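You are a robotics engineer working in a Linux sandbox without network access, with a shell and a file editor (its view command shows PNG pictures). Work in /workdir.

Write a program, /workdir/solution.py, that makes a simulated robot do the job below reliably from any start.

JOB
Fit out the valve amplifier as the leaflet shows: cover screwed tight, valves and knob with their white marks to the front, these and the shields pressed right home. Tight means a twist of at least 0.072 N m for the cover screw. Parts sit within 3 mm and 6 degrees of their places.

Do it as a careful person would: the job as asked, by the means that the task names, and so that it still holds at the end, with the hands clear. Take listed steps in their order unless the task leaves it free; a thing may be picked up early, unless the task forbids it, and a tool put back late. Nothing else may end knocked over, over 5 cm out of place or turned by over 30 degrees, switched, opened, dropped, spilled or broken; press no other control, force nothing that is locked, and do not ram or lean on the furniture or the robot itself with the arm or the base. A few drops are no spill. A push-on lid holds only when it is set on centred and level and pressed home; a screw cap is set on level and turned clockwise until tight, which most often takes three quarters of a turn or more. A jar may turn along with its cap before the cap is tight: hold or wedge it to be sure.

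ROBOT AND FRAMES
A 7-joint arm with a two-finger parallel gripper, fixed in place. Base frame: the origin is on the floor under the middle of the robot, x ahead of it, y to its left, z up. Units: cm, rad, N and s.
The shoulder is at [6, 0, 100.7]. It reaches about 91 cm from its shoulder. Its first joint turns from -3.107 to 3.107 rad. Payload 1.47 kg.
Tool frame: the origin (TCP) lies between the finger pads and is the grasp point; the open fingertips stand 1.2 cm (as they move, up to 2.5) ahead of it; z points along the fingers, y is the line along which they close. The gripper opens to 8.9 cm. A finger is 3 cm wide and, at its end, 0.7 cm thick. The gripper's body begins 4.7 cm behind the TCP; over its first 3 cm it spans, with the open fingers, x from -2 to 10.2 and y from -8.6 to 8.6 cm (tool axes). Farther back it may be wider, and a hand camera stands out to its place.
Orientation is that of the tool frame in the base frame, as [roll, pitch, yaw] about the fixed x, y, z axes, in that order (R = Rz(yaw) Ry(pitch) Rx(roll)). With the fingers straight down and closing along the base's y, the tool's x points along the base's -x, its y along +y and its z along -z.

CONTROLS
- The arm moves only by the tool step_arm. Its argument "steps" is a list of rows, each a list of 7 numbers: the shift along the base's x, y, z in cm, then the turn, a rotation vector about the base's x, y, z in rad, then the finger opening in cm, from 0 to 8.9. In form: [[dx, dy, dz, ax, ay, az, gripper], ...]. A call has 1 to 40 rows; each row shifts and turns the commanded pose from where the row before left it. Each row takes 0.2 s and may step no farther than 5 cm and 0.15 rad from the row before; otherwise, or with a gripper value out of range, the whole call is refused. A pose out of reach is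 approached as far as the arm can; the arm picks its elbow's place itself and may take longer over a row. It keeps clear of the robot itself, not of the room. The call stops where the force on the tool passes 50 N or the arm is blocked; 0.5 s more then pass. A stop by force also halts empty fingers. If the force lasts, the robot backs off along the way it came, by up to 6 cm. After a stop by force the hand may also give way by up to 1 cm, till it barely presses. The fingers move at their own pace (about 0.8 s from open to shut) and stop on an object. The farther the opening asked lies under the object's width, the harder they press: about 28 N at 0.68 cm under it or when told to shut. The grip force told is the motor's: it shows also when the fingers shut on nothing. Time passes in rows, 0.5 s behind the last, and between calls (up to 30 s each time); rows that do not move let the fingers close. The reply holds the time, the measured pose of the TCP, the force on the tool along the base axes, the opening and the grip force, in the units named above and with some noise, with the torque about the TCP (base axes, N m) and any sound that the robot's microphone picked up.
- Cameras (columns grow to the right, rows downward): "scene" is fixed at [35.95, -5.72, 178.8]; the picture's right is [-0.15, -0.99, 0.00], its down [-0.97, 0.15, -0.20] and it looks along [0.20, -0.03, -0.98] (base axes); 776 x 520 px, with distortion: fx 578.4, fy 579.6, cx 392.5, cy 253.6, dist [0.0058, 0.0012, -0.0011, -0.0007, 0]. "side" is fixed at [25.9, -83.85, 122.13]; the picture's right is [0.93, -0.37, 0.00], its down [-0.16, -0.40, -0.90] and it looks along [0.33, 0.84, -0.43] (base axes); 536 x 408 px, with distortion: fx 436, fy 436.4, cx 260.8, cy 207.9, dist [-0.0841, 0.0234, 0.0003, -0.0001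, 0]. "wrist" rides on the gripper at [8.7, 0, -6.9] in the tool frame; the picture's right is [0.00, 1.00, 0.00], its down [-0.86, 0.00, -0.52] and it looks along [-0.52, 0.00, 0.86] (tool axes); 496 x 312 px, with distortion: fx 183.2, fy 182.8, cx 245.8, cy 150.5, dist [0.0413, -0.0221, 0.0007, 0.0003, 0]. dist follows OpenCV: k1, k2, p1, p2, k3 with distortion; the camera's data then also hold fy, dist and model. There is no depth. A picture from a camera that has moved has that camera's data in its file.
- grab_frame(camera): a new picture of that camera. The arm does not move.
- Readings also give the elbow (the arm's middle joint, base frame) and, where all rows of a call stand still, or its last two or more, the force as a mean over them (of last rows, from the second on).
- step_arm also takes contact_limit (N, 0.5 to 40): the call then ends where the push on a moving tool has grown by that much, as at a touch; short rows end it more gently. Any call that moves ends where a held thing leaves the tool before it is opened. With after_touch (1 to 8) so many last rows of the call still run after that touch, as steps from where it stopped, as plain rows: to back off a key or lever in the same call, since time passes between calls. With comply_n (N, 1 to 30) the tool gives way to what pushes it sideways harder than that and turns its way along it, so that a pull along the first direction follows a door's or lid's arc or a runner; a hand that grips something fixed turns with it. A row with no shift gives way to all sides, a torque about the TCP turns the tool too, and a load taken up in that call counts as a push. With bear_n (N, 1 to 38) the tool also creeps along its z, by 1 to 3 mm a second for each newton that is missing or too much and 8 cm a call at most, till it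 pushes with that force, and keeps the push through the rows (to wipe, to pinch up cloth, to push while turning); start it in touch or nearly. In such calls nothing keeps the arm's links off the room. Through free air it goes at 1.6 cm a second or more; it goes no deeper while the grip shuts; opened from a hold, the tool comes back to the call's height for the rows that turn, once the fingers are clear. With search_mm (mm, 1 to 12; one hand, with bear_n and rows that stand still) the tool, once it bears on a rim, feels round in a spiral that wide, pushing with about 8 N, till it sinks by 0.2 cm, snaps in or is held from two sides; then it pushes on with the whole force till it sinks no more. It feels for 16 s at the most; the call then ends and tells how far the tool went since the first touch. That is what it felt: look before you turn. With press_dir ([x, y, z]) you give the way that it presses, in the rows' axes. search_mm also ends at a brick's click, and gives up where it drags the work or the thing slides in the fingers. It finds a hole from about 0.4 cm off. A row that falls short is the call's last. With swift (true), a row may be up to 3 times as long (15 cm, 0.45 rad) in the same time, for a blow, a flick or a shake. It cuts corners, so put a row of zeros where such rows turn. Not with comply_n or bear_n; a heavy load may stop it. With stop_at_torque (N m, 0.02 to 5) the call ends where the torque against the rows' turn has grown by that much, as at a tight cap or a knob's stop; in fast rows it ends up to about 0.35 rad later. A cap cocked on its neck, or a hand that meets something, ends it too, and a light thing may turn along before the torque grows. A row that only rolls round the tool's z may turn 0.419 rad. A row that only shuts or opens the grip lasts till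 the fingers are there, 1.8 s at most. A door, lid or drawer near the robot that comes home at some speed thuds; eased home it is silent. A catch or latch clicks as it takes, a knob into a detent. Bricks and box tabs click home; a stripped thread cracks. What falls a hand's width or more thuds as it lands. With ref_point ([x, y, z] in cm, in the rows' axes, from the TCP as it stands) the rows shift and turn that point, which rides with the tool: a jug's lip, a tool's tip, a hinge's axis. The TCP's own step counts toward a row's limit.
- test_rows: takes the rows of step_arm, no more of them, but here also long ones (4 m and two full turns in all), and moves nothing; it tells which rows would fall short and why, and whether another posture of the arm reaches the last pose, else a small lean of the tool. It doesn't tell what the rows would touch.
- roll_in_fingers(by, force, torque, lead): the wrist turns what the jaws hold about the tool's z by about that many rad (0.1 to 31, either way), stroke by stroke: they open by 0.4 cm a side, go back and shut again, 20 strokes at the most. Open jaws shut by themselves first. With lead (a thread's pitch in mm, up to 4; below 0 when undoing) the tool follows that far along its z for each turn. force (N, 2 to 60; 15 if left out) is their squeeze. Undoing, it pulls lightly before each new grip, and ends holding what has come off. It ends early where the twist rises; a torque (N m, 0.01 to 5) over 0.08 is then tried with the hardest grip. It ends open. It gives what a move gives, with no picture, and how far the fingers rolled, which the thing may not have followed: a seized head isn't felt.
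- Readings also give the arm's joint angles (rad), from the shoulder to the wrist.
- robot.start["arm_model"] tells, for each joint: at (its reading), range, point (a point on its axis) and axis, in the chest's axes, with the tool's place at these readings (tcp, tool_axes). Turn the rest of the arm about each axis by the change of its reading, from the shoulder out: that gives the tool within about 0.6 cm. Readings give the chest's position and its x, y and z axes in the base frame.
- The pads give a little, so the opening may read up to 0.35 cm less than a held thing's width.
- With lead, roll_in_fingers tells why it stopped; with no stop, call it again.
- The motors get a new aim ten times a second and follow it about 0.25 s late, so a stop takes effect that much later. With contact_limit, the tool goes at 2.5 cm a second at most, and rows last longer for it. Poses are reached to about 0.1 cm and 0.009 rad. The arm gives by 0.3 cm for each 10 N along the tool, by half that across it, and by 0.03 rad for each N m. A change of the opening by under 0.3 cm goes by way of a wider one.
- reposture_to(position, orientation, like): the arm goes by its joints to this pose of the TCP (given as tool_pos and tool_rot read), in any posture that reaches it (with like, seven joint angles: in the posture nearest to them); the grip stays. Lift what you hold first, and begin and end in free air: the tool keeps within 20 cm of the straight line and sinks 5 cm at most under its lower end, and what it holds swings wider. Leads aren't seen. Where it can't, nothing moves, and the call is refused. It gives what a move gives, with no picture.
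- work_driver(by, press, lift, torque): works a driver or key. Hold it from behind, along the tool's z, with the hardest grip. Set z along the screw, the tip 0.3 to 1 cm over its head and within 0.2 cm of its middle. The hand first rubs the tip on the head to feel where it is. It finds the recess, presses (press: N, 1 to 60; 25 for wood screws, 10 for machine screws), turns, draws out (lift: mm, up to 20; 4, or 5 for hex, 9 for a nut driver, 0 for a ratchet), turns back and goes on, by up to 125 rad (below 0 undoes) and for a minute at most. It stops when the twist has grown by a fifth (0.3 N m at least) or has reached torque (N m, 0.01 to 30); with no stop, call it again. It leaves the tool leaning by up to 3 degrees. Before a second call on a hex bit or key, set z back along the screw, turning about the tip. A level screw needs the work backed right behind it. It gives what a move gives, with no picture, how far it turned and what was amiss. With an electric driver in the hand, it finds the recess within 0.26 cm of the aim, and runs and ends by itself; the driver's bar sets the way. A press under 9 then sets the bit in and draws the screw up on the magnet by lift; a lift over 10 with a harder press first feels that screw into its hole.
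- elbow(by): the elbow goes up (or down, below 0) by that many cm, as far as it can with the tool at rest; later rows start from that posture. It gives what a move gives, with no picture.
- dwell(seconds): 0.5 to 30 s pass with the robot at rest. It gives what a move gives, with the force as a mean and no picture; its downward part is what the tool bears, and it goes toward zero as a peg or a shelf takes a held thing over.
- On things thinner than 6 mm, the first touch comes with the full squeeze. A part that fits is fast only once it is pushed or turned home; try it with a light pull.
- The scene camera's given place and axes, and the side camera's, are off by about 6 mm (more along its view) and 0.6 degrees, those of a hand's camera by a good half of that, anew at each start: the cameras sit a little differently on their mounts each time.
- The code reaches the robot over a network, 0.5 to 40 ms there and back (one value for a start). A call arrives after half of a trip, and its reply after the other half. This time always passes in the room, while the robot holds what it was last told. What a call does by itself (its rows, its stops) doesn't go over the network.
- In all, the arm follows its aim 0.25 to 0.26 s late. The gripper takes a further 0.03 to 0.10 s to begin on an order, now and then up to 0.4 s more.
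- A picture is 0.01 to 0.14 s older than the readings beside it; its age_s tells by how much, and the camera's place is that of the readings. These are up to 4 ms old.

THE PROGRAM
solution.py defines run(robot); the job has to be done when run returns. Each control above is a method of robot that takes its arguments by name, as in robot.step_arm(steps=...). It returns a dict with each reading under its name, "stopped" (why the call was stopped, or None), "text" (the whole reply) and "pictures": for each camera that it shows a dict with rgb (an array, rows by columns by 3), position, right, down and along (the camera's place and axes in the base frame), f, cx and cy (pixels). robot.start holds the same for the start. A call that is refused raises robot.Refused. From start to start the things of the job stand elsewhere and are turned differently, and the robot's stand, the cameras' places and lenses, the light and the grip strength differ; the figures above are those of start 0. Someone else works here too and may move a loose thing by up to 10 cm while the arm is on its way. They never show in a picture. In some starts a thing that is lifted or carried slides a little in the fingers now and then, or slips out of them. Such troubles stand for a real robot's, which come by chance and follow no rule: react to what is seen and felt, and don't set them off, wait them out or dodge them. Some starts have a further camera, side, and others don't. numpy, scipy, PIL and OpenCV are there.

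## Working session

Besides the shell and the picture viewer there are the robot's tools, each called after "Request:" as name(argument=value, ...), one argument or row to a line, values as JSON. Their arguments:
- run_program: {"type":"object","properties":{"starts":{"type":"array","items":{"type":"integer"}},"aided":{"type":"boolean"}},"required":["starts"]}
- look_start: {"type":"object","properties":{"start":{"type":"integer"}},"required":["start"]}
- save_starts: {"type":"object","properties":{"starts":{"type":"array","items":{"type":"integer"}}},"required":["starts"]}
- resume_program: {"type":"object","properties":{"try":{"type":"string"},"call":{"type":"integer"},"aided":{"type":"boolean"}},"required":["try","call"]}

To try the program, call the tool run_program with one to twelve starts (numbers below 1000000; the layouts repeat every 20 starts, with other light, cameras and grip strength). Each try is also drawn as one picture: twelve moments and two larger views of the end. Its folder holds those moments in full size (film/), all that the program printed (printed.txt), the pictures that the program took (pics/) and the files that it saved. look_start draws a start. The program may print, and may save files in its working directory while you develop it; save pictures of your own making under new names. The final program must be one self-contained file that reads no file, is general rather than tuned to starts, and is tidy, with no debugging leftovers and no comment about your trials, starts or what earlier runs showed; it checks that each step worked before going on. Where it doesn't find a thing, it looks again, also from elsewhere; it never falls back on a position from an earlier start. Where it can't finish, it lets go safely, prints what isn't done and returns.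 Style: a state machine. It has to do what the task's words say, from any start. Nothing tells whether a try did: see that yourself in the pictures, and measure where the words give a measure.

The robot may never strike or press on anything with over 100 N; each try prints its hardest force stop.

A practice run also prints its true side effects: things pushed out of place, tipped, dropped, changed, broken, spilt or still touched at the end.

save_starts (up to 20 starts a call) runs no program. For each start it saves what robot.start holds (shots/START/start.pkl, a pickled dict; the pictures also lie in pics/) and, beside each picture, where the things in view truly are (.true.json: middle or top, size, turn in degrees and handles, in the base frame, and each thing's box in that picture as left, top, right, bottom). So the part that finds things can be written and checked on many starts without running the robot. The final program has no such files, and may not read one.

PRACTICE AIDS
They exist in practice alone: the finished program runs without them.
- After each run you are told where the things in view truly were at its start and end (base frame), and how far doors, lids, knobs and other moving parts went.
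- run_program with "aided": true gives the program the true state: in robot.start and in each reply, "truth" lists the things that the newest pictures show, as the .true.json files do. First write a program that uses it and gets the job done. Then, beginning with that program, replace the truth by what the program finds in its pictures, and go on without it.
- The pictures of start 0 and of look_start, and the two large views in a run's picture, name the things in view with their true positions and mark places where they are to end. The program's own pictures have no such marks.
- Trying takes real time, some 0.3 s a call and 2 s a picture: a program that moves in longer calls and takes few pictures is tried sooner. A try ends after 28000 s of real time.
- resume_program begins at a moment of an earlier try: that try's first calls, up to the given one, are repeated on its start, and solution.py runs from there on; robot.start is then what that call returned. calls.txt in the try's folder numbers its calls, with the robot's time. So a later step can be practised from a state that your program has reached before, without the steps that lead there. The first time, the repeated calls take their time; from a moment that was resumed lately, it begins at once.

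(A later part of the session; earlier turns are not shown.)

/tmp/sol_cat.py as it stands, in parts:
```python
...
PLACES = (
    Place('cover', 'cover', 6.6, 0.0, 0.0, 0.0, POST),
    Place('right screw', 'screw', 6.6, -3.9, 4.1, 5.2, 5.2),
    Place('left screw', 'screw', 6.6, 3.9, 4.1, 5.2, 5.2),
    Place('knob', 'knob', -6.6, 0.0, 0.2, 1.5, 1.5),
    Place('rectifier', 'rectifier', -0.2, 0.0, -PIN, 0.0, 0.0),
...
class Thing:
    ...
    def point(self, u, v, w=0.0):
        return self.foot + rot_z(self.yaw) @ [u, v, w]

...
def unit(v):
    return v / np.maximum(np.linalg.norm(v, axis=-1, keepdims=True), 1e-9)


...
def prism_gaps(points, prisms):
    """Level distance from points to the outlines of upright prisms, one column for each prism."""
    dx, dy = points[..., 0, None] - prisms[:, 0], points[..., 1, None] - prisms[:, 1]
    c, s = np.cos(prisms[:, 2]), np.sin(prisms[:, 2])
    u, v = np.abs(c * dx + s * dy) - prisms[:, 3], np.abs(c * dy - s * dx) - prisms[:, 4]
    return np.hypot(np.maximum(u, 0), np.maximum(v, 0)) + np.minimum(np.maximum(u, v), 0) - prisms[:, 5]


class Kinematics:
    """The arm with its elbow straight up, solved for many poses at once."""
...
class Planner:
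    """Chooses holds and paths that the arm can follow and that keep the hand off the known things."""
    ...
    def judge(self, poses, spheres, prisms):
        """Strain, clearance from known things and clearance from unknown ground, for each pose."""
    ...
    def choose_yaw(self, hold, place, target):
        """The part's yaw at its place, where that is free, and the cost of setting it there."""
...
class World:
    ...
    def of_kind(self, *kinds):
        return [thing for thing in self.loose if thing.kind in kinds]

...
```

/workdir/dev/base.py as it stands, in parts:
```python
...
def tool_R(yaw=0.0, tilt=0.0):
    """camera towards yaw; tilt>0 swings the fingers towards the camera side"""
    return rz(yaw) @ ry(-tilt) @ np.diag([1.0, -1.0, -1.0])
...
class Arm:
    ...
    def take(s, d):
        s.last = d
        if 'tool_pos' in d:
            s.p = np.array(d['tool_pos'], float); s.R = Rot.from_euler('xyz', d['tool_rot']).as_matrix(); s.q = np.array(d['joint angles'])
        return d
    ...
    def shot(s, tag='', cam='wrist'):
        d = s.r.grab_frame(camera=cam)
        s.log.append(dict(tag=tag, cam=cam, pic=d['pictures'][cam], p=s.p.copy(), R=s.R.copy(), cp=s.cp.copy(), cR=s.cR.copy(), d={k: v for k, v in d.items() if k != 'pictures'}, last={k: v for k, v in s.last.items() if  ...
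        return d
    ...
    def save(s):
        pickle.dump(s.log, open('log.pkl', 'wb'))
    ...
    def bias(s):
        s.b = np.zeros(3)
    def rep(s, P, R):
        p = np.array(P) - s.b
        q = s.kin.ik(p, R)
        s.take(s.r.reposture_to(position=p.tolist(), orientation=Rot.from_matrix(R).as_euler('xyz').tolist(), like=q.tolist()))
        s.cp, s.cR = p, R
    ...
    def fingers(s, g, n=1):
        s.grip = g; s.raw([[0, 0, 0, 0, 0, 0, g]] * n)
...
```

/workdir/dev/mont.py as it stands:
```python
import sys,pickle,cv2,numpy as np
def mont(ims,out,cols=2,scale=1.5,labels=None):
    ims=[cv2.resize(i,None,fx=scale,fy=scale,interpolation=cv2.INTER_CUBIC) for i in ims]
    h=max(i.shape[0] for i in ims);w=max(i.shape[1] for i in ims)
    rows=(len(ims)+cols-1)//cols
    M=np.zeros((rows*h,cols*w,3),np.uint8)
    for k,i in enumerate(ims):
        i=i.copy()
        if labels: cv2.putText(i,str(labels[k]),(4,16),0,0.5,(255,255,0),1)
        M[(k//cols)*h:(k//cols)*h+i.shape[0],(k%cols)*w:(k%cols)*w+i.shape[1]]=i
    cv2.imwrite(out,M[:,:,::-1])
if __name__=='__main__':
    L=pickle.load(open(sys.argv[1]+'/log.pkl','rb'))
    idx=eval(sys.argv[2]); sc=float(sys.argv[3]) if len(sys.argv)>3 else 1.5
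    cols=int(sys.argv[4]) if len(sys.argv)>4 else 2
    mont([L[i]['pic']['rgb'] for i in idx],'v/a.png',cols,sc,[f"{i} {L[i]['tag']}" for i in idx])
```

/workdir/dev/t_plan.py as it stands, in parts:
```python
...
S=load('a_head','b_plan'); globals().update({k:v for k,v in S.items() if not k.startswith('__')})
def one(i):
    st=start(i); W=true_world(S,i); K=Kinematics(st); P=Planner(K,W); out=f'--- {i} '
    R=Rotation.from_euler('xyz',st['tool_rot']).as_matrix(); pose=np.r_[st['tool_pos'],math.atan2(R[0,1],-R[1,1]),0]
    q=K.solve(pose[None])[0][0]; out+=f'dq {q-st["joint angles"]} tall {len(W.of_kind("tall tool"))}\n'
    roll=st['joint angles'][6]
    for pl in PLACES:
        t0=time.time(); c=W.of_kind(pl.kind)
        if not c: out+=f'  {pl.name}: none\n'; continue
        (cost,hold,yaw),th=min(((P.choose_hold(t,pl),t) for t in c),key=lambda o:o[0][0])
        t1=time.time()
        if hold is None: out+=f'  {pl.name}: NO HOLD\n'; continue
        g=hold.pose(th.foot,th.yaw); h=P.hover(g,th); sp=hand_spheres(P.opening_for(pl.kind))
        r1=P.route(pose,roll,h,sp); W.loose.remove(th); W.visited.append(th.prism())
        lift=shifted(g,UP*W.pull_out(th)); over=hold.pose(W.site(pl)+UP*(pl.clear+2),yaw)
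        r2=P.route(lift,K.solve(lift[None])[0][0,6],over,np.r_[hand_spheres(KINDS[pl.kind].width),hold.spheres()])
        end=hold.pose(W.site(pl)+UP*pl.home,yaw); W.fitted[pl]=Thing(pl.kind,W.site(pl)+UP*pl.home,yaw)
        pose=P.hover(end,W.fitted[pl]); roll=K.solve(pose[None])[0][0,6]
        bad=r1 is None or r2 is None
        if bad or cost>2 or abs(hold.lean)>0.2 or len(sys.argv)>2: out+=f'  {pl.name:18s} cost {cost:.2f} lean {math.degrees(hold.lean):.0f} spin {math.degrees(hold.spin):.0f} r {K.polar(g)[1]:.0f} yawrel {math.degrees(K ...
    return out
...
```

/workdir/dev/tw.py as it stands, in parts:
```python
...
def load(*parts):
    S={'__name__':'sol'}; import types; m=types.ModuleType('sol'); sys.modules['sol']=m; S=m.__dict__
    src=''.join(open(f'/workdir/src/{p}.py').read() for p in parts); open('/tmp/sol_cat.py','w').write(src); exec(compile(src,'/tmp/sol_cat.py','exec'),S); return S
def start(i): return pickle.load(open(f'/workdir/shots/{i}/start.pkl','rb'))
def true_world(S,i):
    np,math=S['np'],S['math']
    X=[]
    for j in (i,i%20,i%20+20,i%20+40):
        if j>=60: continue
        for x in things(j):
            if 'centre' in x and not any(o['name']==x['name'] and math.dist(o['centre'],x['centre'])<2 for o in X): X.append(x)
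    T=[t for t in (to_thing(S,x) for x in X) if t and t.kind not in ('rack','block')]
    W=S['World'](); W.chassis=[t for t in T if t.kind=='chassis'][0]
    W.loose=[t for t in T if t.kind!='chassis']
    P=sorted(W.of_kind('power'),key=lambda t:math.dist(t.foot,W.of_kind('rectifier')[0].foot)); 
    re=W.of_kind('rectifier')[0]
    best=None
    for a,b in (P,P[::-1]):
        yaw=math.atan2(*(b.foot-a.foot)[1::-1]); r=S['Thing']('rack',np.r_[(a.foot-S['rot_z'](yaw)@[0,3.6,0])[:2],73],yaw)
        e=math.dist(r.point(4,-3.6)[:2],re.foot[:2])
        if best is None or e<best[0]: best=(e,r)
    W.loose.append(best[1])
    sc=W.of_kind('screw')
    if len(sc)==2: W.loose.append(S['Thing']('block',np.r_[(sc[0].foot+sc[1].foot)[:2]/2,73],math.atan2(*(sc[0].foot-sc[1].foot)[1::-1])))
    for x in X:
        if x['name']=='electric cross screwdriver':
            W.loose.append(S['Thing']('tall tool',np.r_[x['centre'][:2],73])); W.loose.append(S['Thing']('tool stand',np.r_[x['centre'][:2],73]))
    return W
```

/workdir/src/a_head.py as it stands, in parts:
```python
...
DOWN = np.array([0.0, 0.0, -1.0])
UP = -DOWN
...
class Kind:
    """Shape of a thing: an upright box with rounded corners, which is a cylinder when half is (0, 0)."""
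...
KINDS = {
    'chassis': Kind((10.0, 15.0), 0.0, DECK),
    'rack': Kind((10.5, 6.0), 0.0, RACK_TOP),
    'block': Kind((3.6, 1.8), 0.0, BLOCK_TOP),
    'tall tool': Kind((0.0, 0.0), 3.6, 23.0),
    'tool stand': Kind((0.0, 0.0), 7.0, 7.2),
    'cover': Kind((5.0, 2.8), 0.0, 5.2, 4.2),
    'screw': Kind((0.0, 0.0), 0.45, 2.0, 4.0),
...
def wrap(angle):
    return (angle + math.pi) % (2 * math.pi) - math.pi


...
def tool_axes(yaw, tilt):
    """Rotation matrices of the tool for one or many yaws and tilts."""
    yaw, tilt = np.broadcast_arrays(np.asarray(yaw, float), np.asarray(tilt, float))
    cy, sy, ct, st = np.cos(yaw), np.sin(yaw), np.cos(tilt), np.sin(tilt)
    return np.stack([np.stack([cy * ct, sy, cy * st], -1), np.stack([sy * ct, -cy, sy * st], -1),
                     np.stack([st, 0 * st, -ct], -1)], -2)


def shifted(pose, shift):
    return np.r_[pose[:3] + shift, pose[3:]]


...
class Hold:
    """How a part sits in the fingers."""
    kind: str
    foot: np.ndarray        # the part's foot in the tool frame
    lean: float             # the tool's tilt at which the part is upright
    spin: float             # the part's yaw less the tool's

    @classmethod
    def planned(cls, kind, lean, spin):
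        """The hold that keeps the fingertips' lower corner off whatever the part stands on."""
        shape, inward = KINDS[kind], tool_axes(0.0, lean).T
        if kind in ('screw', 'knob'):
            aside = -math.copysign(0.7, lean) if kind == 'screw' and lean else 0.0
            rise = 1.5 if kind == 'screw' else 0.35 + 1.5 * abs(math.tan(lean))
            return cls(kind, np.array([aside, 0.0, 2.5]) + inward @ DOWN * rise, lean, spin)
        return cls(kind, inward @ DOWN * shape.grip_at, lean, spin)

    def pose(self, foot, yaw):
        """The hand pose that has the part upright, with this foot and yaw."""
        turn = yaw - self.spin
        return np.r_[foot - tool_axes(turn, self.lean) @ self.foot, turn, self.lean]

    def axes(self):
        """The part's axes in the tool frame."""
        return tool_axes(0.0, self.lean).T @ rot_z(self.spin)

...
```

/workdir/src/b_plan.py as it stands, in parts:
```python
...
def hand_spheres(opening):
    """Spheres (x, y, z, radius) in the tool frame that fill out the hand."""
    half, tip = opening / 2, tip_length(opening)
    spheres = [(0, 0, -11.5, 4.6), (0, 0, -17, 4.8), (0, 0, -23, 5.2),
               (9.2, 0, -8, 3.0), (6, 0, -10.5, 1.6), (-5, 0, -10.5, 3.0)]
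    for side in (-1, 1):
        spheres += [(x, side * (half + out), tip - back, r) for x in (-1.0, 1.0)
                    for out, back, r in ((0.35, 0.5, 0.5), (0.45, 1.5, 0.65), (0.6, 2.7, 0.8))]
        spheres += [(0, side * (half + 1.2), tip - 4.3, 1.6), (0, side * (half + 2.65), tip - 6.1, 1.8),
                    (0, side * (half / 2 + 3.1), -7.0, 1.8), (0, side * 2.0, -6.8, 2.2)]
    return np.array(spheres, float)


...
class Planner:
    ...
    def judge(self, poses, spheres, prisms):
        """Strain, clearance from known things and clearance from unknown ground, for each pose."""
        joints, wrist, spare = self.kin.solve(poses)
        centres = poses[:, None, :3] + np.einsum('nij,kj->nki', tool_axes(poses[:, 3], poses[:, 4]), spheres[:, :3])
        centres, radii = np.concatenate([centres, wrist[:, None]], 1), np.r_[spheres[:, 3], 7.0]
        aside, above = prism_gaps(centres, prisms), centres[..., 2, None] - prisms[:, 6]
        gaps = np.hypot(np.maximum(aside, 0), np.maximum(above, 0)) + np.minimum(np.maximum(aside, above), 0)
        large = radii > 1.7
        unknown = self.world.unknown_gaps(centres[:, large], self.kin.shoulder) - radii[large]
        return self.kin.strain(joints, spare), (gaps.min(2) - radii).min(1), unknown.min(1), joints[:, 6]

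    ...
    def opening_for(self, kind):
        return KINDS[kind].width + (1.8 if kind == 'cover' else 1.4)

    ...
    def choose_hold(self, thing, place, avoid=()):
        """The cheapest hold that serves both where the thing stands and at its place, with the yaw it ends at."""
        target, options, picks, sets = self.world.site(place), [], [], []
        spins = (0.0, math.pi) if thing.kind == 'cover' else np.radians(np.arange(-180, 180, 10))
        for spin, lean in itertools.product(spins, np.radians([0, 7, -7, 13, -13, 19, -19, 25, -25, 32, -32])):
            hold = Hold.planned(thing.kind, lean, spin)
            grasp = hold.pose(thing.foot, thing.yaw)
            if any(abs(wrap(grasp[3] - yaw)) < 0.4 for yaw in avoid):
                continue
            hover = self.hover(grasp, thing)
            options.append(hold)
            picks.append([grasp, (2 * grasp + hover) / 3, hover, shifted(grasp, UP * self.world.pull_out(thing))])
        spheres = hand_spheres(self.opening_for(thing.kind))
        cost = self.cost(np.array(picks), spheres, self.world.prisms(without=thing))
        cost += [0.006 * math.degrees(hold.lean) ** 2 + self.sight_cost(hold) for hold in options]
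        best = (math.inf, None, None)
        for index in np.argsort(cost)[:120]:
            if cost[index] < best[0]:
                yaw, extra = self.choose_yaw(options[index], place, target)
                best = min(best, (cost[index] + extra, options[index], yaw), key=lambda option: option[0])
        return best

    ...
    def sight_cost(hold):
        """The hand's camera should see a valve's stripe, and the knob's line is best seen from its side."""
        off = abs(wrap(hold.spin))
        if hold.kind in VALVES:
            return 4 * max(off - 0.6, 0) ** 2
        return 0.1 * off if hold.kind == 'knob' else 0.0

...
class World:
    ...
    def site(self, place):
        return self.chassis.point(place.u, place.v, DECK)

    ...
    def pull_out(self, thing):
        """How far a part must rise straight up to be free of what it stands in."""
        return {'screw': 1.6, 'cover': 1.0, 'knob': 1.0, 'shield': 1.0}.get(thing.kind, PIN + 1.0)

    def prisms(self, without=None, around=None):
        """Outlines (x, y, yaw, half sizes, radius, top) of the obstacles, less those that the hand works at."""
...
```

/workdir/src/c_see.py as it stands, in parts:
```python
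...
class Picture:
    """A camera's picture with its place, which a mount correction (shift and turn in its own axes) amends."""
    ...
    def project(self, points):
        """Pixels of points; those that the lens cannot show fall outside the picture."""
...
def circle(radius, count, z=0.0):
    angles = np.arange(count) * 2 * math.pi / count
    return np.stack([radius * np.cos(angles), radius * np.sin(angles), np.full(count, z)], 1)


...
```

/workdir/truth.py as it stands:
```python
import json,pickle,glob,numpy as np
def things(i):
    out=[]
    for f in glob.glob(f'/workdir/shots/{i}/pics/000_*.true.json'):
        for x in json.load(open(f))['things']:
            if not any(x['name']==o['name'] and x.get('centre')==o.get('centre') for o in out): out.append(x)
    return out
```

View /workdir/v/a.png

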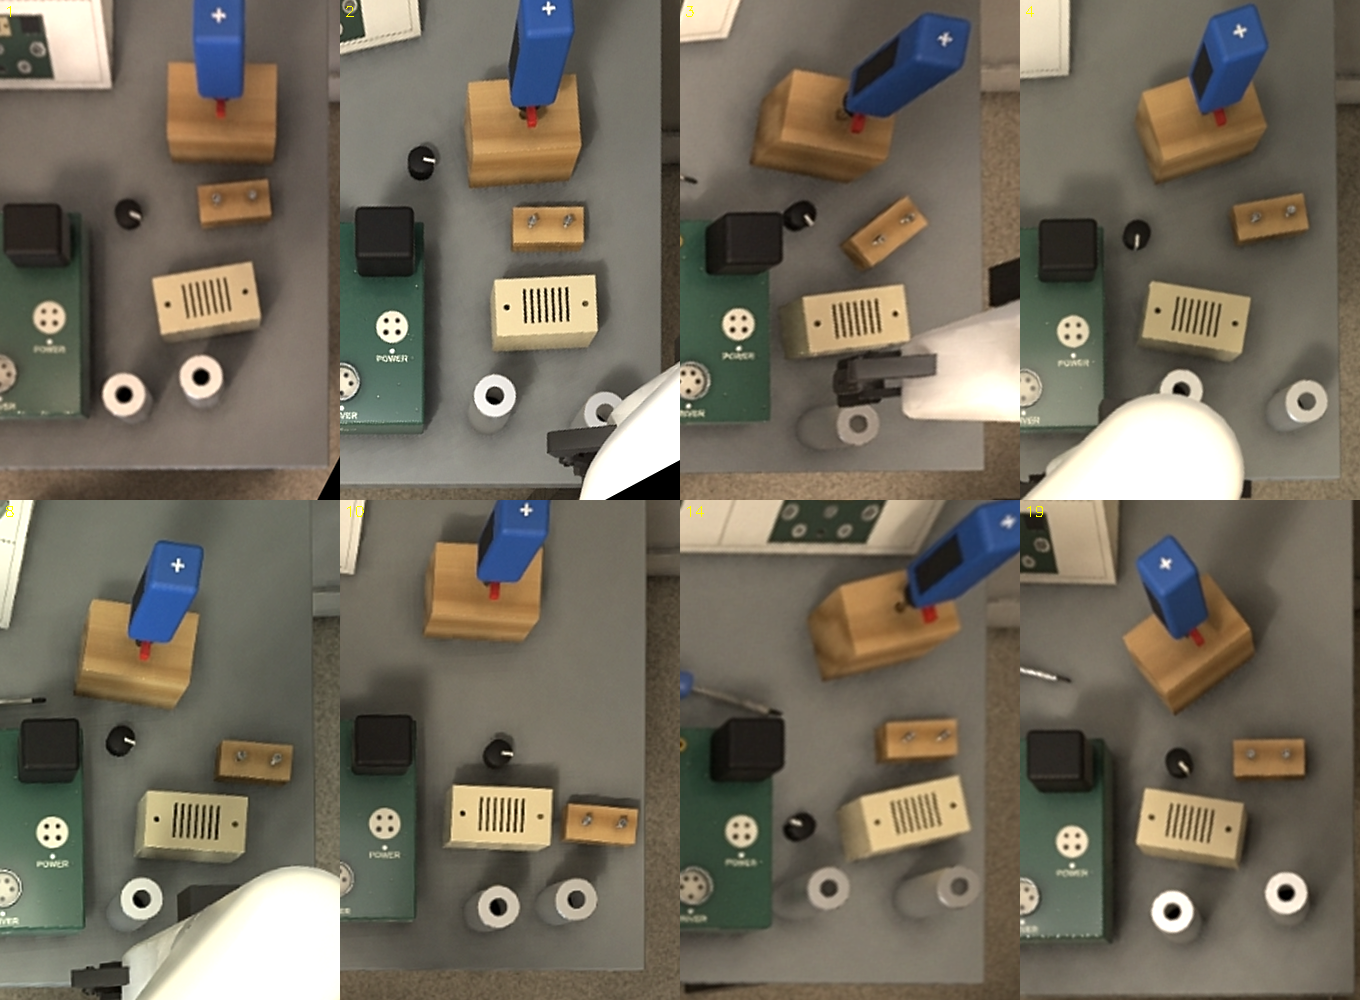

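```bash
cd /workdir; python3 - <<'E'
import re
p='src/a_head.py'; s=open(p).read()
s=s.replace("""    'tall tool': Kind((0.0, 0.0), 3.6, 23.0),
    'tool stand': Kind((0.0, 0.0), 7.0, 7.2),
""","""    'tall tool': Kind((1.8, 1.8), 0.5, 22.6),
    'tool stand': Kind((5.25, 3.5), 0.2, 7.0),
""")
old=s[s.index("    @classmethod\n    def planned"):s.index("    def pose(self, foot, yaw):")]
new='''    @classmethod
    def planned(cls, kind, lean, spin, aside=0.0, higher=0.0):
        """The hold that keeps the fingertips' lower corner off whatever the part stands on."""
        shape, inward = KINDS[kind], tool_axes(0.0, lean).T
        if kind in ('screw', 'knob'):
            aside = -math.copysign(0.7, lean) if kind == 'screw' and lean else 0.0
            rise = 1.5 if kind == 'screw' else 0.35 + 1.5 * abs(math.tan(lean))
            return cls(kind, np.array([aside, 0.0, 2.5]) + inward @ DOWN * rise, lean, spin)
        return cls(kind, inward @ [aside, 0.0, -shape.grip_at - higher], lean, spin)

'''
s=s.replace(old,new); open(p,'w').write(s)
p='src/b_plan.py'; s=open(p).read()
old=s[s.index("        target, options, picks, sets ="):s.index("        best = (math.inf, None, None)")]
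new='''        target, options, picks, awkward = self.world.site(place), [], [], []
        leans = np.radians([0, 7, -7, 13, -13, 19, -19, 25, -25, 32, -32])
        if thing.kind == 'cover':
            choices = itertools.product(leans, (0.0, math.pi), (0.0, 1.0, -1.0, 2.0, -2.0, 3.0, -3.0), (0.0, 0.7, 1.4))
        else:
            choices = itertools.product(leans, np.radians(np.arange(-180, 180, 10)), [0.0], [0.0])
        for lean, spin, aside, higher in choices:
            hold = Hold.planned(thing.kind, lean, spin, aside, higher)
            grasp = hold.pose(thing.foot, thing.yaw)
            if any(abs(wrap(grasp[3] - yaw)) < 0.4 for yaw in avoid):
                continue
            hover = self.hover(grasp, thing)
            options.append(hold)
            picks.append([grasp, (2 * grasp + hover) / 3, hover, shifted(grasp, UP * self.world.pull_out(thing))])
            awkward.append(0.006 * math.degrees(lean) ** 2 + 0.15 * aside ** 2 + 0.4 * higher ** 2 + self.sight_cost(hold))
        spheres = hand_spheres(self.opening_for(thing.kind))
        cost = self.cost(np.array(picks), spheres, self.world.prisms(without=thing)) + awkward
'''
s=s.replace(old,new); open(p,'w').write(s)
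p='dev/tw.py'; s=open(p).read()
s=s.replace("W.loose.append(S['Thing']('tall tool',np.r_[x['centre'][:2],73])); W.loose.append(S['Thing']('tool stand',np.r_[x['centre'][:2],73]))","W.loose+=[S['Thing'](k,np.r_[x['centre'][:2],73],math.radians(x['yaw'])) for k in ('tall tool','tool stand')]")
open(p,'w').write(s)
E
export OMP_NUM_THREADS=1 OPENBLAS_NUM_THREADS=1; sed -i 's/spin {math.degrees(hold.spin):.0f} r/spin {math.degrees(hold.spin):.0f} foot {hold.foot} r/' dev/t_plan.py; python3 dev/t_plan.py "range(20)" | grep -v "power valve  *cost [012]\.[0-9]* lean 0" | cut -c1-130
```

```text
--- 0 dq [ 0.01 -0.   -0.01  0.   -0.    0.    0.  ] tall 1
--- 1 dq [-0.8   0.12  0.55  0.01  0.31 -0.06 -0.34] tall 2
--- 2 dq [ 0.05 -0.   -0.04 -0.   -0.   -0.    0.  ] tall 1
  knob               cost 6.76 lean 25 spin -40 foot [-0.44  0.    3.45] r 76 yawrel -55 rows 15 23 t 0.1 0.1
  left power valve   cost 2.14 lean -7 spin 20 foot [1.12 0.   9.13] r 73 yawrel 154 rows 52 10 t 0.1 0.0
--- 3 dq [ 0.43  0.02 -0.37  0.   -0.09 -0.    0.09] tall 2
  knob: NO HOLD
--- 4 dq [ 0.16  0.   -0.14  0.   -0.04 -0.    0.03] tall 1
  cover              cost 2.45 lean -7 spin 0 foot [-2.38  0.    5.23] r 64 yawrel -67 rows 12 16 t 0.1 0.0
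  right screw        cost 1.31 lean -13 spin 10 foot [1.04 0.   3.96] r 75 yawrel -150 rows 17 30 t 0.2 0.0
  left screw         cost 2.21 lean 19 spin -140 foot [-1.19  0.    3.92] r 77 yawrel 2 rows 14 18 t 0.1 0.0
  knob               cost 2.51 lean -19 spin -60 foot [0.28 0.   3.32] r 69 yawrel -101 rows 16 16 t 0.1 0.1
--- 5 dq [ 0.04  0.   -0.04 -0.    0.    0.    0.  ] tall 2
  knob               cost 3.45 lean -13 spin -180 foot [0.16 0.   3.18] r 69 yawrel 125 rows 20 23 t 0.1 0.1
--- 6 dq [-0.72  0.1   0.48  0.01  0.28 -0.05 -0.31] tall 2
  knob               cost 1.93 lean -13 spin -40 foot [0.16 0.   3.18] r 53 yawrel -27 rows 15 18 t 0.1 0.1
--- 7 dq [ 0.02  0.   -0.02  0.   -0.   -0.    0.  ] tall 1
  right screw        cost 1.02 lean 13 spin -170 foot [-1.04  0.    3.96] r 74 yawrel 18 rows 15 14 t 0.2 0.0
  left screw         cost 1.32 lean 13 spin -150 foot [-1.04  0.    3.96] r 76 yawrel 0 rows 14 17 t 0.1 0.0
--- 8 dq [ 0.05  0.   -0.04 -0.   -0.   -0.    0.  ] tall 2
  right screw        cost 1.02 lean 13 spin -170 foot [-1.04  0.    3.96] r 74 yawrel 13 rows 17 15 t 0.2 0.0
  left screw         cost 1.15 lean 13 spin -150 foot [-1.04  0.    3.96] r 75 yawrel -5 rows 14 18 t 0.1 0.0
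  knob               cost 11.83 lean -32 spin 40 foot [0.68 0.   3.59] r 71 yawrel -133 rows 27 52 t 0.1 0.2
--- 9 dq [-1.37  0.44  0.72  0.06  0.63 -0.31  5.53] tall 2
  cover              cost 0.67 lean 0 spin 180 foot [-2.   0.   4.2] r 63 yawrel 127 rows None 32 t 0.1 0.1
  left screw         cost 1.17 lean 13 spin -130 foot [-1.04  0.    3.96] r 75 yawrel 4 rows 14 17 t 0.1 0.0
--- 10 dq [-0.83  0.14  0.6   0.01  0.34 -0.07 -0.35] tall 1
  left power valve   cost 4.27 lean -19 spin -50 foot [3.  0.  8.7] r 77 yawrel -151 rows 17 12 t 0.1 0.0
--- 11 dq [-1.45  0.51  0.8   0.06  0.68 -0.33  5.54] tall 1
  rectifier          cost 1.47 lean -13 spin -20 foot [1.84 0.   7.99] r 73 yawrel -135 rows 17 24 t 0.1 0.0
  left power valve   cost 3.54 lean -19 spin -20 foot [3.  0.  8.7] r 78 yawrel -160 rows 23 36 t 0.1 0.1
--- 12 dq [ 0.25 -0.   -0.25  0.    0.01 -0.   -0.01] tall 1
  left screw: none
--- 13 dq [-0.02  0.    0.02 -0.    0.    0.   -0.  ] tall 1
--- 14 dq [ 0.03 -0.   -0.03 -0.    0.   -0.   -0.  ] tall 1
  cover              cost 2.21 lean -7 spin 180 foot [-2.38  0.    5.23] r 60 yawrel 138 rows 30 35 t 0.1 0.0
--- 15 dq [-0.75  0.12  0.56  0.01  0.31 -0.06 -0.31] tall 2
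--- 16 dq [-0.01 -0.    0.01 -0.    0.   -0.   -0.  ] tall 0
--- 17 dq [-0.76  0.11  0.55  0.01  0.29 -0.05 -0.31] tall 0
  cover              cost 2.04 lean 7 spin 180 foot [2.38 0.   5.23] r 65 yawrel 96 rows 26 29 t 0.1 0.1
  right screw        cost 1.02 lean 13 spin -170 foot [-1.04  0.    3.96] r 74 yawrel 22 rows 16 15 t 0.2 0.0
  left screw         cost 1.25 lean 13 spin -150 foot [-1.04  0.    3.96] r 76 yawrel 5 rows 15 18 t 0.1 0.0
--- 18 dq [-0.79  0.09  0.66  0.01  0.25 -0.03 -0.22] tall 1
--- 19 dq [-0.74  0.11  0.55  0.01  0.3  -0.06 -0.31] tall 1
  cover              cost 2.24 lean -7 spin 0 foot [-2.38  0.    5.23] r 50 yawrel -70 rows 46 33 t 0.1 0.0
```

```bash
cd /workdir; cat > dev/t_hand.py <<'E'
import sys,json,time,os; sys.path.insert(0,'dev')
from tw import *; import numpy as np, math, cv2
from mont import mont
S=load('a_head','b_plan','c_see'); globals().update({k:v for k,v in S.items() if not k.startswith('__')})
c=[]
for i in range(60):
    st=start(i)
    if 'side' not in st['pictures']: continue
    d=st['pictures']['side']; p=Picture(d,d['position'],np.zeros(6)); R=Rotation.from_euler('xyz',st['tool_rot']).as_matrix()
    P=np.array(st['tool_pos']); uv=p.project([P,P-R[:,2]*16]); h,w=p.rgb.shape[:2]
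    if (uv>20).all() and (uv<[w-20,h-20]).all():
        s=unit(P-p.place); c.append((p.focal[0]/np.linalg.norm(P-p.place),i,abs(s@R[:,0]),abs(s@R[:,1]),abs(s@R[:,2])))
c.sort(reverse=True); print(np.round(c[:14],2))
ims=[]
for i in eval(sys.argv[1]) if len(sys.argv)>1 else [x[1] for x in c[:6]]:
    st=start(i); d=st['pictures']['side']; p=Picture(d,d['position'],np.zeros(6)); R=Rotation.from_euler('xyz',st['tool_rot']).as_matrix(); P=np.array(st['tool_pos'])
    s=unit(P-p.place); r=unit(np.cross(s,UP)); u=np.cross(r,s); k=15
    g=np.arange(-15*k,15*k)/k; X=P-R[:,2]*9+g[None,:,None]*r-g[:,None,None]*u
    im=np.clip(cv2.remap(p.rgb,p.project(X),None,cv2.INTER_CUBIC)*1.5,0,255).astype('u1')
    for x,y,z,rad in hand_spheres(8.9):
        C=P+R@[x,y,z]; sc=np.dot(P-R[:,2]*9-p.place,s)/np.dot(C-p.place,s); Q=p.place+(C-p.place)*sc-(P-R[:,2]*9)
        cv2.circle(im,(int((Q@r+15)*k),int((15-Q@u)*k)),int(rad*sc*k),(0,255,0),1)
    ims.append(im)
mont(ims,'v/a.png',3,1)
E
python3 dev/t_hand.py
```

```text
[[1.04e+01 7.00e+00 1.00e-02 9.30e-01 3.70e-01]
 [8.61e+00 3.90e+01 3.00e-02 8.60e-01 5.00e-01]
 [8.51e+00 4.70e+01 2.60e-01 8.90e-01 3.90e-01]
 [7.59e+00 5.40e+01 1.70e-01 9.50e-01 2.50e-01]
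 [6.61e+00 4.60e+01 2.20e-01 9.70e-01 1.10e-01]
 [6.15e+00 2.40e+01 1.10e-01 9.70e-01 2.00e-01]
 [6.09e+00 3.50e+01 2.10e-01 9.60e-01 2.00e-01]
 [5.97e+00 1.70e+01 6.40e-01 7.10e-01 3.00e-01]
 [5.93e+00 4.80e+01 2.90e-01 8.80e-01 3.70e-01]
 [5.72e+00 1.30e+01 2.70e-01 9.60e-01 4.00e-02]
 [5.51e+00 5.60e+01 1.10e-01 9.20e-01 3.70e-01]
 [5.14e+00 2.60e+01 1.40e-01 9.90e-01 3.00e-02]
 [5.11e+00 1.50e+01 2.30e-01 9.30e-01 2.80e-01]
 [4.83e+00 5.50e+01 1.60e-01 9.80e-01 1.30e-01]]
```

View /workdir/v/a.png

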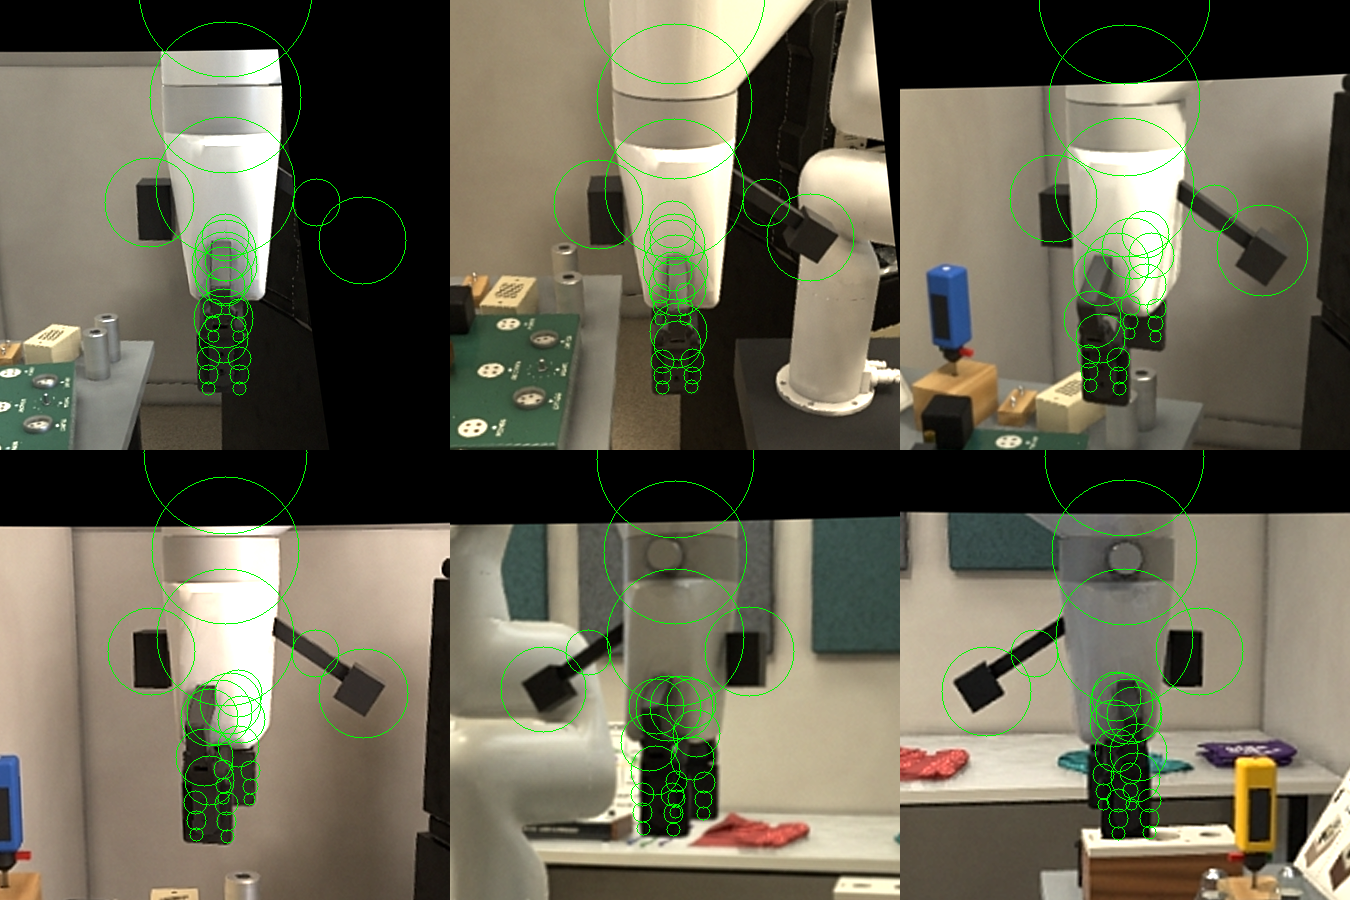

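```bash
cd /workdir; cat > dev/e15.py <<'E'
def run(robot):
    a = Arm(robot); a.bias()
    cam = np.array(robot.start['pictures']['side']['position'])
    P = a.p - [0, 0, 6]; yaw = math.atan2(*(P - cam)[1::-1])
    a.rep(P, tool_R(yaw + math.pi))
    for g in (8.9, 7.4, 4.2, 2.2):
        a.fingers(g); a.take(robot.dwell(seconds=0.5)); a.shot(g, 'side')
    a.rep(P, tool_R(yaw))
    for g in (0.9, 6.0):
        a.fingers(g); a.take(robot.dwell(seconds=0.5)); a.shot(g, 'side')
    a.save()
E
cat dev/base.py dev/e15.py > solution.py
```

```text
(no output)
```

Request:
run_program(
  starts=[7],
  aided=true,
)

```text
start 7: the program ran to its end; ended at 19 s after 20 calls; force stops 0; side effects: none; picture: runs/020_start7/film.png
truly, at the start (base frame, cm): amplifier chassis middle [65.7, -2.4, 78.5], turned -80.0 degrees; transformer cover middle [65.5, -32.1, 75.6], turned -107.0 degrees; cover screw middle [73.7, -29.8, 75.6], turned -176.0 degrees; cover screw middle [73.9, -33.4, 75.6], turned -176.0 degrees; volume knob middle [66.2, -22.7, 73.9], turned -55.0 degrees; rectifier valve middle [69.4, 18.7, 79.5], turned -147.0 degrees; driver valve middle [57.6, 26.2, 78.6], turned 153.0 degrees; driver valve middle [61.4, 18.9, 78.6], turned -132.0 degrees; power valve middle [65.6, 26.0, 80.4], turned 138.0 degrees; power valve middle [73.6, 25.7, 80.4], turned -167.0 degrees; valve shield middle [56.5, -26.0, 77.1], turned 180.0 degrees; valve shield middle [55.9, -33.5, 77.1], turned 152.0 degrees; cross screwdriver middle [55.0, 41.0, 74.5], turned -90.0 degrees; woofer screw middle [62.3, 38.1, 75.6], turned 180.0 degrees; woofer screw middle [62.3, 41.7, 75.6], turned 180.0 degrees; woofer screw block middle [62.3, 43.5, 74.2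], turned -90.0 degrees
truly, at the end (base frame, cm): amplifier chassis middle [65.7, -2.4, 78.5], turned -80.0 degrees; transformer cover middle [65.5, -32.1, 75.6], turned -107.0 degrees; cover screw middle [73.7, -29.8, 75.6], turned -176.0 degrees; cover screw middle [73.9, -33.4, 75.6], turned -176.0 degrees; volume knob middle [66.2, -22.7, 73.9], turned -55.0 degrees; rectifier valve middle [69.4, 18.7, 79.5], turned -147.0 degrees; driver valve middle [57.6, 26.2, 78.6], turned 153.0 degrees; driver valve middle [61.4, 18.9, 78.6], turned -132.0 degrees; power valve middle [65.6, 26.0, 80.4], turned 138.0 degrees; power valve middle [73.6, 25.7, 80.4], turned -167.0 degrees; valve shield middle [56.5, -26.0, 77.1], turned 180.0 degrees; valve shield middle [55.9, -33.5, 77.1], turned 152.0 degrees; cross screwdriver middle [55.0, 41.0, 74.5], turned -90.0 degrees; woofer screw middle [62.3, 38.1, 75.6], turned 180.0 degrees; woofer screw middle [62.3, 41.7, 75.6], turned 180.0 degrees; woofer screw middle [62.3, 45.3, 75.6], turned 180.0 degrees
```

```bash
cd /workdir; cat > dev/t_hand2.py <<'E'
import sys,json,time,os,pickle; sys.path.insert(0,'dev')
from tw import *; import numpy as np, math, cv2
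from mont import mont
S=load('a_head','b_plan','c_see'); globals().update({k:v for k,v in S.items() if not k.startswith('__')})
ims=[]
for l in pickle.load(open('runs/020_start7/log.pkl','rb')):
    d=l['pic']; p=Picture(d,d['position'],np.zeros(6)); R=l['R']; P=l['p']; k=20
    gy=np.arange(-11*k,11*k)/k; gz=np.arange(-21*k,4*k)/k; X=P+gy[None,:,None]*R[:,1]+gz[:,None,None]*R[:,2]
    im=np.clip(255*(cv2.remap(p.rgb,p.project(X),None,cv2.INTER_CUBIC)/255)**0.6,0,255).astype('u1')
    for x,y,z,rad in hand_spheres(l['tag']):
        C=R.T@(p.place-P); t=C[0]/(C[0]-x); Q=C+(np.array([x,y,z])-C)*t
        cv2.circle(im,(int((Q[1]+11)*k),int((Q[2]+21)*k)),int(rad*t*k),(0,255,0),1)
    ims.append(im)
mont(ims,'v/a.png',3,1)
E
python3 dev/t_hand2.py
```

```text
(no output)
```

View /workdir/v/a.png

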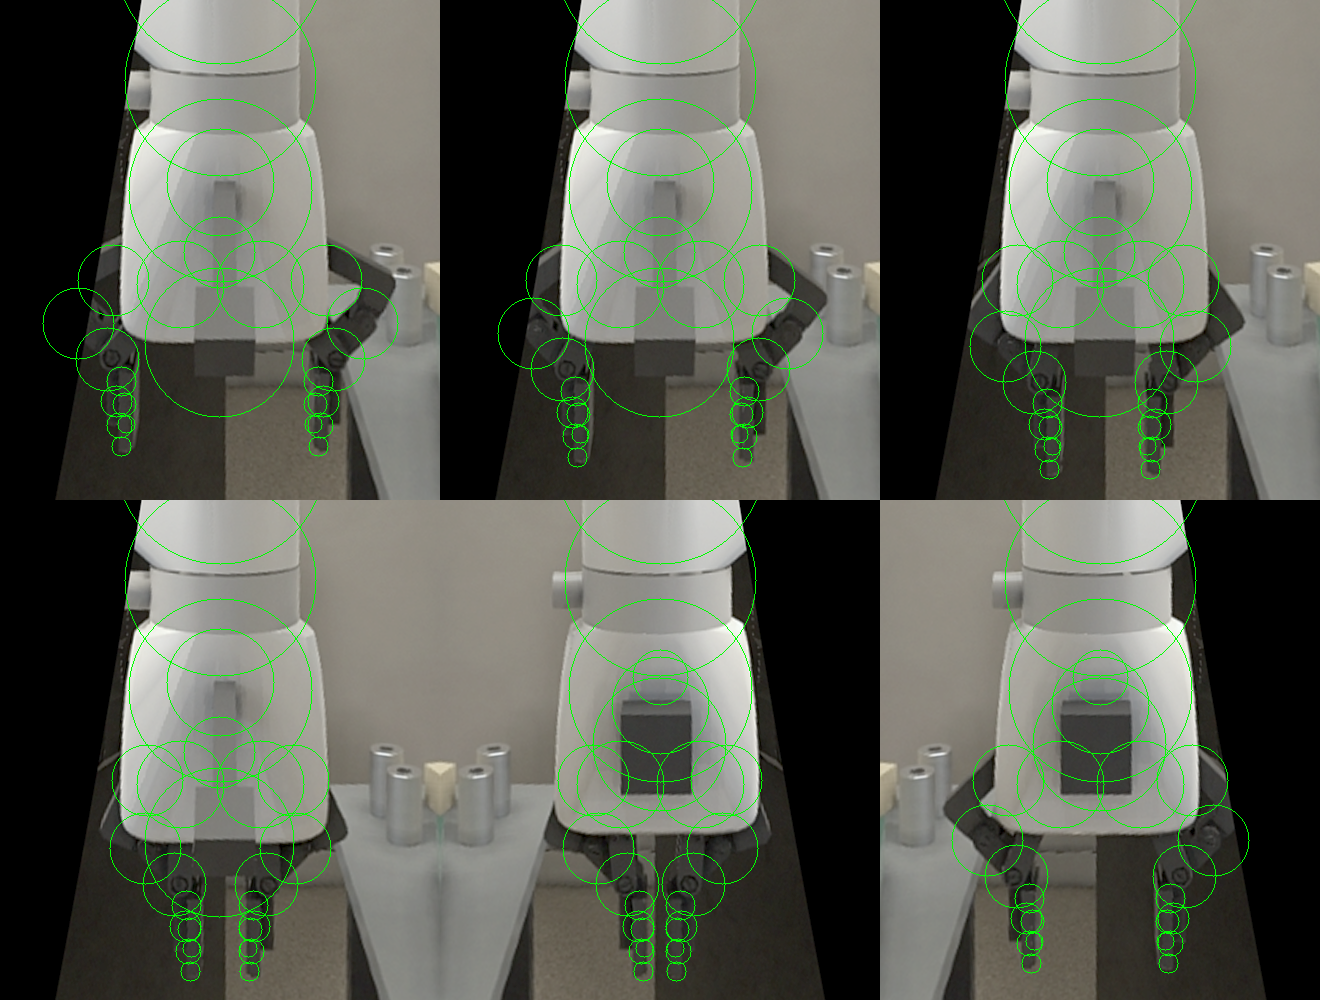

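```bash
cd /workdir; python3 - <<'E'
p='src/b_plan.py'; s=open(p).read()
old=s[s.index("    spheres = [(0, 0, -11.5, 4.6)"):s.index("    return np.array(spheres, float)")]
new='''    spheres = [(0, 0, -7.0, 2.5), (0, 0, -17, 4.5), (0, 0, -22, 4.8),
               (9.3, 0, -8, 2.1), (6, 0, -10.6, 1.3), (-4.2, 0, -9.4, 2.0), (-4.2, 0, -11.4, 2.0)]
    pivot, knuckle = np.array([half + 1.1, tip - 4.4]), np.array([4.2 + 0.72 * half, tip - 6.7 - 0.28 * half])
    for side in (-1, 1):
        spheres += [(x, side * (half + out), tip - back, r) for x in (-1.0, 1.0)
                    for out, back, r in ((0.35, 0.5, 0.5), (0.45, 1.5, 0.65), (0.6, 2.7, 0.8))]
        spheres += [(0, side * y, z, 1.55) for y, z in (pivot, (pivot + knuckle) / 2, knuckle, (knuckle + (4.5, -9.5)) / 2)]
        spheres += [(0, side * y, z, r) for y, z, r in ((2.9, -6.9, 2.5), (2.3, -9.8, 3.1), (1.6, -12.8, 3.7))]
'''
s=s.replace(old,new).replace("large = radii > 1.7","large = radii > 1.5"); open(p,'w').write(s)
E
export OMP_NUM_THREADS=1 OPENBLAS_NUM_THREADS=1; python3 dev/t_plan.py "range(20)" | grep -v "power valve  *cost [012]\.[0-9]* lean 0" | cut -c1-130 | sed 's/dq.*//'; python3 dev/t_hand2.py
```

```text
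--- 0 
--- 1 
--- 2 
  knob               cost 2.71 lean 13 spin -60 foot [-0.16  0.    3.18] r 76 yawrel -34 rows 12 23 t 0.1 0.2
--- 3 
  knob: NO HOLD
--- 4 
  right screw        cost 1.31 lean -13 spin 10 foot [1.04 0.   3.96] r 75 yawrel -150 rows 17 30 t 0.2 0.0
  left screw         cost 2.21 lean 19 spin -140 foot [-1.19  0.    3.92] r 77 yawrel 2 rows 14 18 t 0.1 0.0
  knob               cost 2.44 lean -19 spin -60 foot [0.28 0.   3.32] r 69 yawrel -101 rows 16 16 t 0.1 0.1
--- 5 
--- 6 
  knob               cost 1.86 lean -13 spin -40 foot [0.16 0.   3.18] r 53 yawrel -27 rows 13 18 t 0.1 0.0
--- 7 
  right screw        cost 1.02 lean 13 spin -170 foot [-1.04  0.    3.96] r 74 yawrel 18 rows 15 14 t 0.2 0.0
  left screw         cost 1.32 lean 13 spin -150 foot [-1.04  0.    3.96] r 76 yawrel 0 rows 14 17 t 0.1 0.0
--- 8 
  right screw        cost 1.02 lean 13 spin -170 foot [-1.04  0.    3.96] r 74 yawrel 13 rows 15 15 t 0.2 0.0
  left screw         cost 1.15 lean 13 spin -150 foot [-1.04  0.    3.96] r 75 yawrel -5 rows 14 18 t 0.1 0.0
  knob: NO HOLD
--- 9 
  cover              cost 0.47 lean 0 spin 180 foot [-1.   0.   4.9] r 64 yawrel 128 rows None 32 t 0.1 0.1
  left screw         cost 1.17 lean 13 spin -130 foot [-1.04  0.    3.96] r 75 yawrel 4 rows 14 17 t 0.1 0.0
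--- 10 
  left power valve   cost 4.16 lean -19 spin 10 foot [3.  0.  8.7] r 77 yawrel 149 rows 50 12 t 0.1 0.1
--- 11 
  rectifier          cost 1.10 lean -13 spin -20 foot [1.84 0.   7.99] r 73 yawrel -135 rows 17 24 t 0.1 0.0
  left power valve   cost 3.54 lean -19 spin -20 foot [3.  0.  8.7] r 78 yawrel -160 rows 23 36 t 0.1 0.1
--- 12 
  left screw: none
--- 13 
  knob               cost 2.47 lean 0 spin 40 foot [0.   0.   2.85] r 54 yawrel -88 rows 20 43 t 0.1 0.1
--- 14 
--- 15 
--- 16 
--- 17 
  right screw        cost 1.02 lean 13 spin -170 foot [-1.04  0.    3.96] r 74 yawrel 22 rows 16 15 t 0.2 0.0
  left screw         cost 1.25 lean 13 spin -150 foot [-1.04  0.    3.96] r 76 yawrel 5 rows 15 18 t 0.1 0.0
--- 18 
--- 19 
```

```bash
cd /workdir; cat > dev/t_knob.py <<'E'
import sys,json,time; sys.path.insert(0,'dev')
from tw import *; import numpy as np, math
np.set_printoptions(precision=1,suppress=True,linewidth=200)
S=load('a_head','b_plan'); globals().update({k:v for k,v in S.items() if not k.startswith('__')})
for i in eval(sys.argv[1]):
    st=start(i); W=true_world(S,i); K=Kinematics(st); P=Planner(K,W)
    W.loose=[t for t in W.loose if t.kind not in('cover','screw')]
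    th=W.of_kind('knob')[0]; print(i,th.foot,math.degrees(th.yaw),[(t.kind,t.foot[:2]-th.foot[:2],round(math.degrees(t.yaw))) for t in W.of_kind('tool stand','block')],W.chassis.point(6.6,-11.8)[:2]-th.foot[:2])
    pr=W.prisms(without=th); sp=hand_spheres(4.2); R=[]
    for yaw in range(-180,180,10):
        for lean in (0,7,-7,13,-13,19,-19,25,-25,32,-32):
            h=Hold.planned('knob',math.radians(lean),th.yaw-math.radians(yaw)); g=h.pose(th.foot,th.yaw); hv=P.hover(g,th)
            poses=np.array([g,(2*g+hv)/3,hv]); strain,gap,unk,_=P.judge(poses,sp,pr)
            c=poses[:,None,:3]+np.einsum('nij,kj->nki',tool_axes(poses[:,3],poses[:,4]),sp[:,:3])
            a,b=prism_gaps(c,pr),c[...,2,None]-pr[:,6]; G=np.hypot(np.maximum(a,0),np.maximum(b,0))+np.minimum(np.maximum(a,b),0)-sp[:,3,None]
            n,k,m=np.unravel_index(G.argmin(),G.shape)
            R.append((gap.min(),yaw,lean,strain,n,sp[k],pr[m,6],P.choose_yaw(h,PLACES[3],W.site(PLACES[3]))[1]))
    R.sort(key=lambda r:-r[0])
    for r in [r for r in R if r[3].max()<1.6][:12]: print('  gap %.2f yaw %d lean %d'%r[:3],*r[3:])
E
python3 dev/t_knob.py "[3,8]"
```

```text
3 [ 65.4 -23.4  73. ] -145.0 [('block', array([-2.1, -8.4]), 127), ('tool stand', array([ 7.9, -1. ]), -102), ('tool stand', array([-2.7, 66.9]), -90)] [-5.   8.6]
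  gap 1.18 yaw -140 lean -32 [0. 0. 0.] 0 [ 0.  -4.5 -3.4  1.6] 80.0 inf
  gap 1.18 yaw 40 lean 32 [0. 0. 0.] 0 [ 0.   4.5 -3.4  1.6] 80.0 inf
  gap 1.06 yaw -150 lean -32 [0.2 0.1 0. ] 0 [ 0.   5.7 -4.9  1.6] 84.0 inf
  gap 1.06 yaw 30 lean 32 [0.2 0.1 0. ] 0 [ 0.  -5.7 -4.9  1.6] 84.0 inf
  gap 0.70 yaw -140 lean -25 [0. 0. 0.] 0 [ 0.  -5.7 -4.9  1.6] 80.0 inf
  gap 0.70 yaw 40 lean 25 [0. 0. 0.] 0 [ 0.   5.7 -4.9  1.6] 80.0 inf
  gap 0.66 yaw -150 lean -25 [0.3 0.1 0. ] 0 [ 0.   5.7 -4.9  1.6] 84.0 inf
  gap 0.58 yaw 30 lean 25 [0.3 0.1 0. ] 0 [ 9.3  0.  -8.   2.1] 95.6 inf
  gap 0.31 yaw -150 lean -19 [0.2 0.1 0. ] 0 [ 0.   5.7 -4.9  1.6] 84.0 inf
  gap 0.25 yaw -130 lean -32 [0. 0. 0.] 0 [ 0.  -4.5 -3.4  1.6] 80.0 inf
  gap 0.25 yaw 50 lean 32 [0. 0. 0.] 0 [ 0.   4.5 -3.4  1.6] 80.0 inf
  gap 0.21 yaw 170 lean -7 [1.4 1.4 1.4] 0 [ 0.   5.1 -7.2  1.6] 84.0 0.606195723840572
8 [ 73.9 -22.5  73. ] -112.0 [('block', array([ -2.6, -13.6]), 84), ('tool stand', array([ 7.7, -1. ]), -99), ('tool stand', array([-1.2, 66. ]), -90)] [-3.5  7.7]
  gap 1.23 yaw -140 lean -32 [0. 0. 0.] 0 [ 0.  -4.5 -3.4  1.6] 80.0 inf
  gap 1.23 yaw 40 lean 32 [0. 0. 0.] 0 [ 0.   4.5 -3.4  1.6] 80.0 inf
  gap 0.65 yaw -140 lean -25 [0. 0. 0.] 0 [ 0.  -5.7 -4.9  1.6] 80.0 inf
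  gap 0.65 yaw 40 lean 25 [0. 0. 0.] 0 [ 0.   5.7 -4.9  1.6] 80.0 inf
  gap 0.21 yaw -130 lean -32 [0. 0. 0.] 0 [ 0.  -5.7 -4.9  1.6] 80.0 inf
  gap 0.21 yaw 50 lean 32 [0. 0. 0.] 0 [ 0.   5.7 -4.9  1.6] 80.0 inf
  gap 0.16 yaw -150 lean -32 [0. 0. 0.] 0 [ 0.   5.7 -4.9  1.6] 84.0 inf
  gap 0.16 yaw 30 lean 32 [0. 0. 0.] 0 [ 0.  -5.7 -4.9  1.6] 84.0 inf
  gap 0.10 yaw -140 lean -19 [0. 0. 0.] 0 [ 0.  -5.7 -4.9  1.6] 80.0 inf
  gap 0.10 yaw 40 lean 19 [0. 0. 0.] 0 [ 0.   5.7 -4.9  1.6] 80.0 inf
  gap -0.21 yaw -40 lean 0 [0.8 0.8 1. ] 0 [ 0.  -5.7 -4.9  1.6] 80.0 0.09131461313260006
  gap -0.24 yaw -150 lean -25 [0. 0. 0.] 0 [ 0.   5.7 -4.9  1.6] 84.0 inf
```

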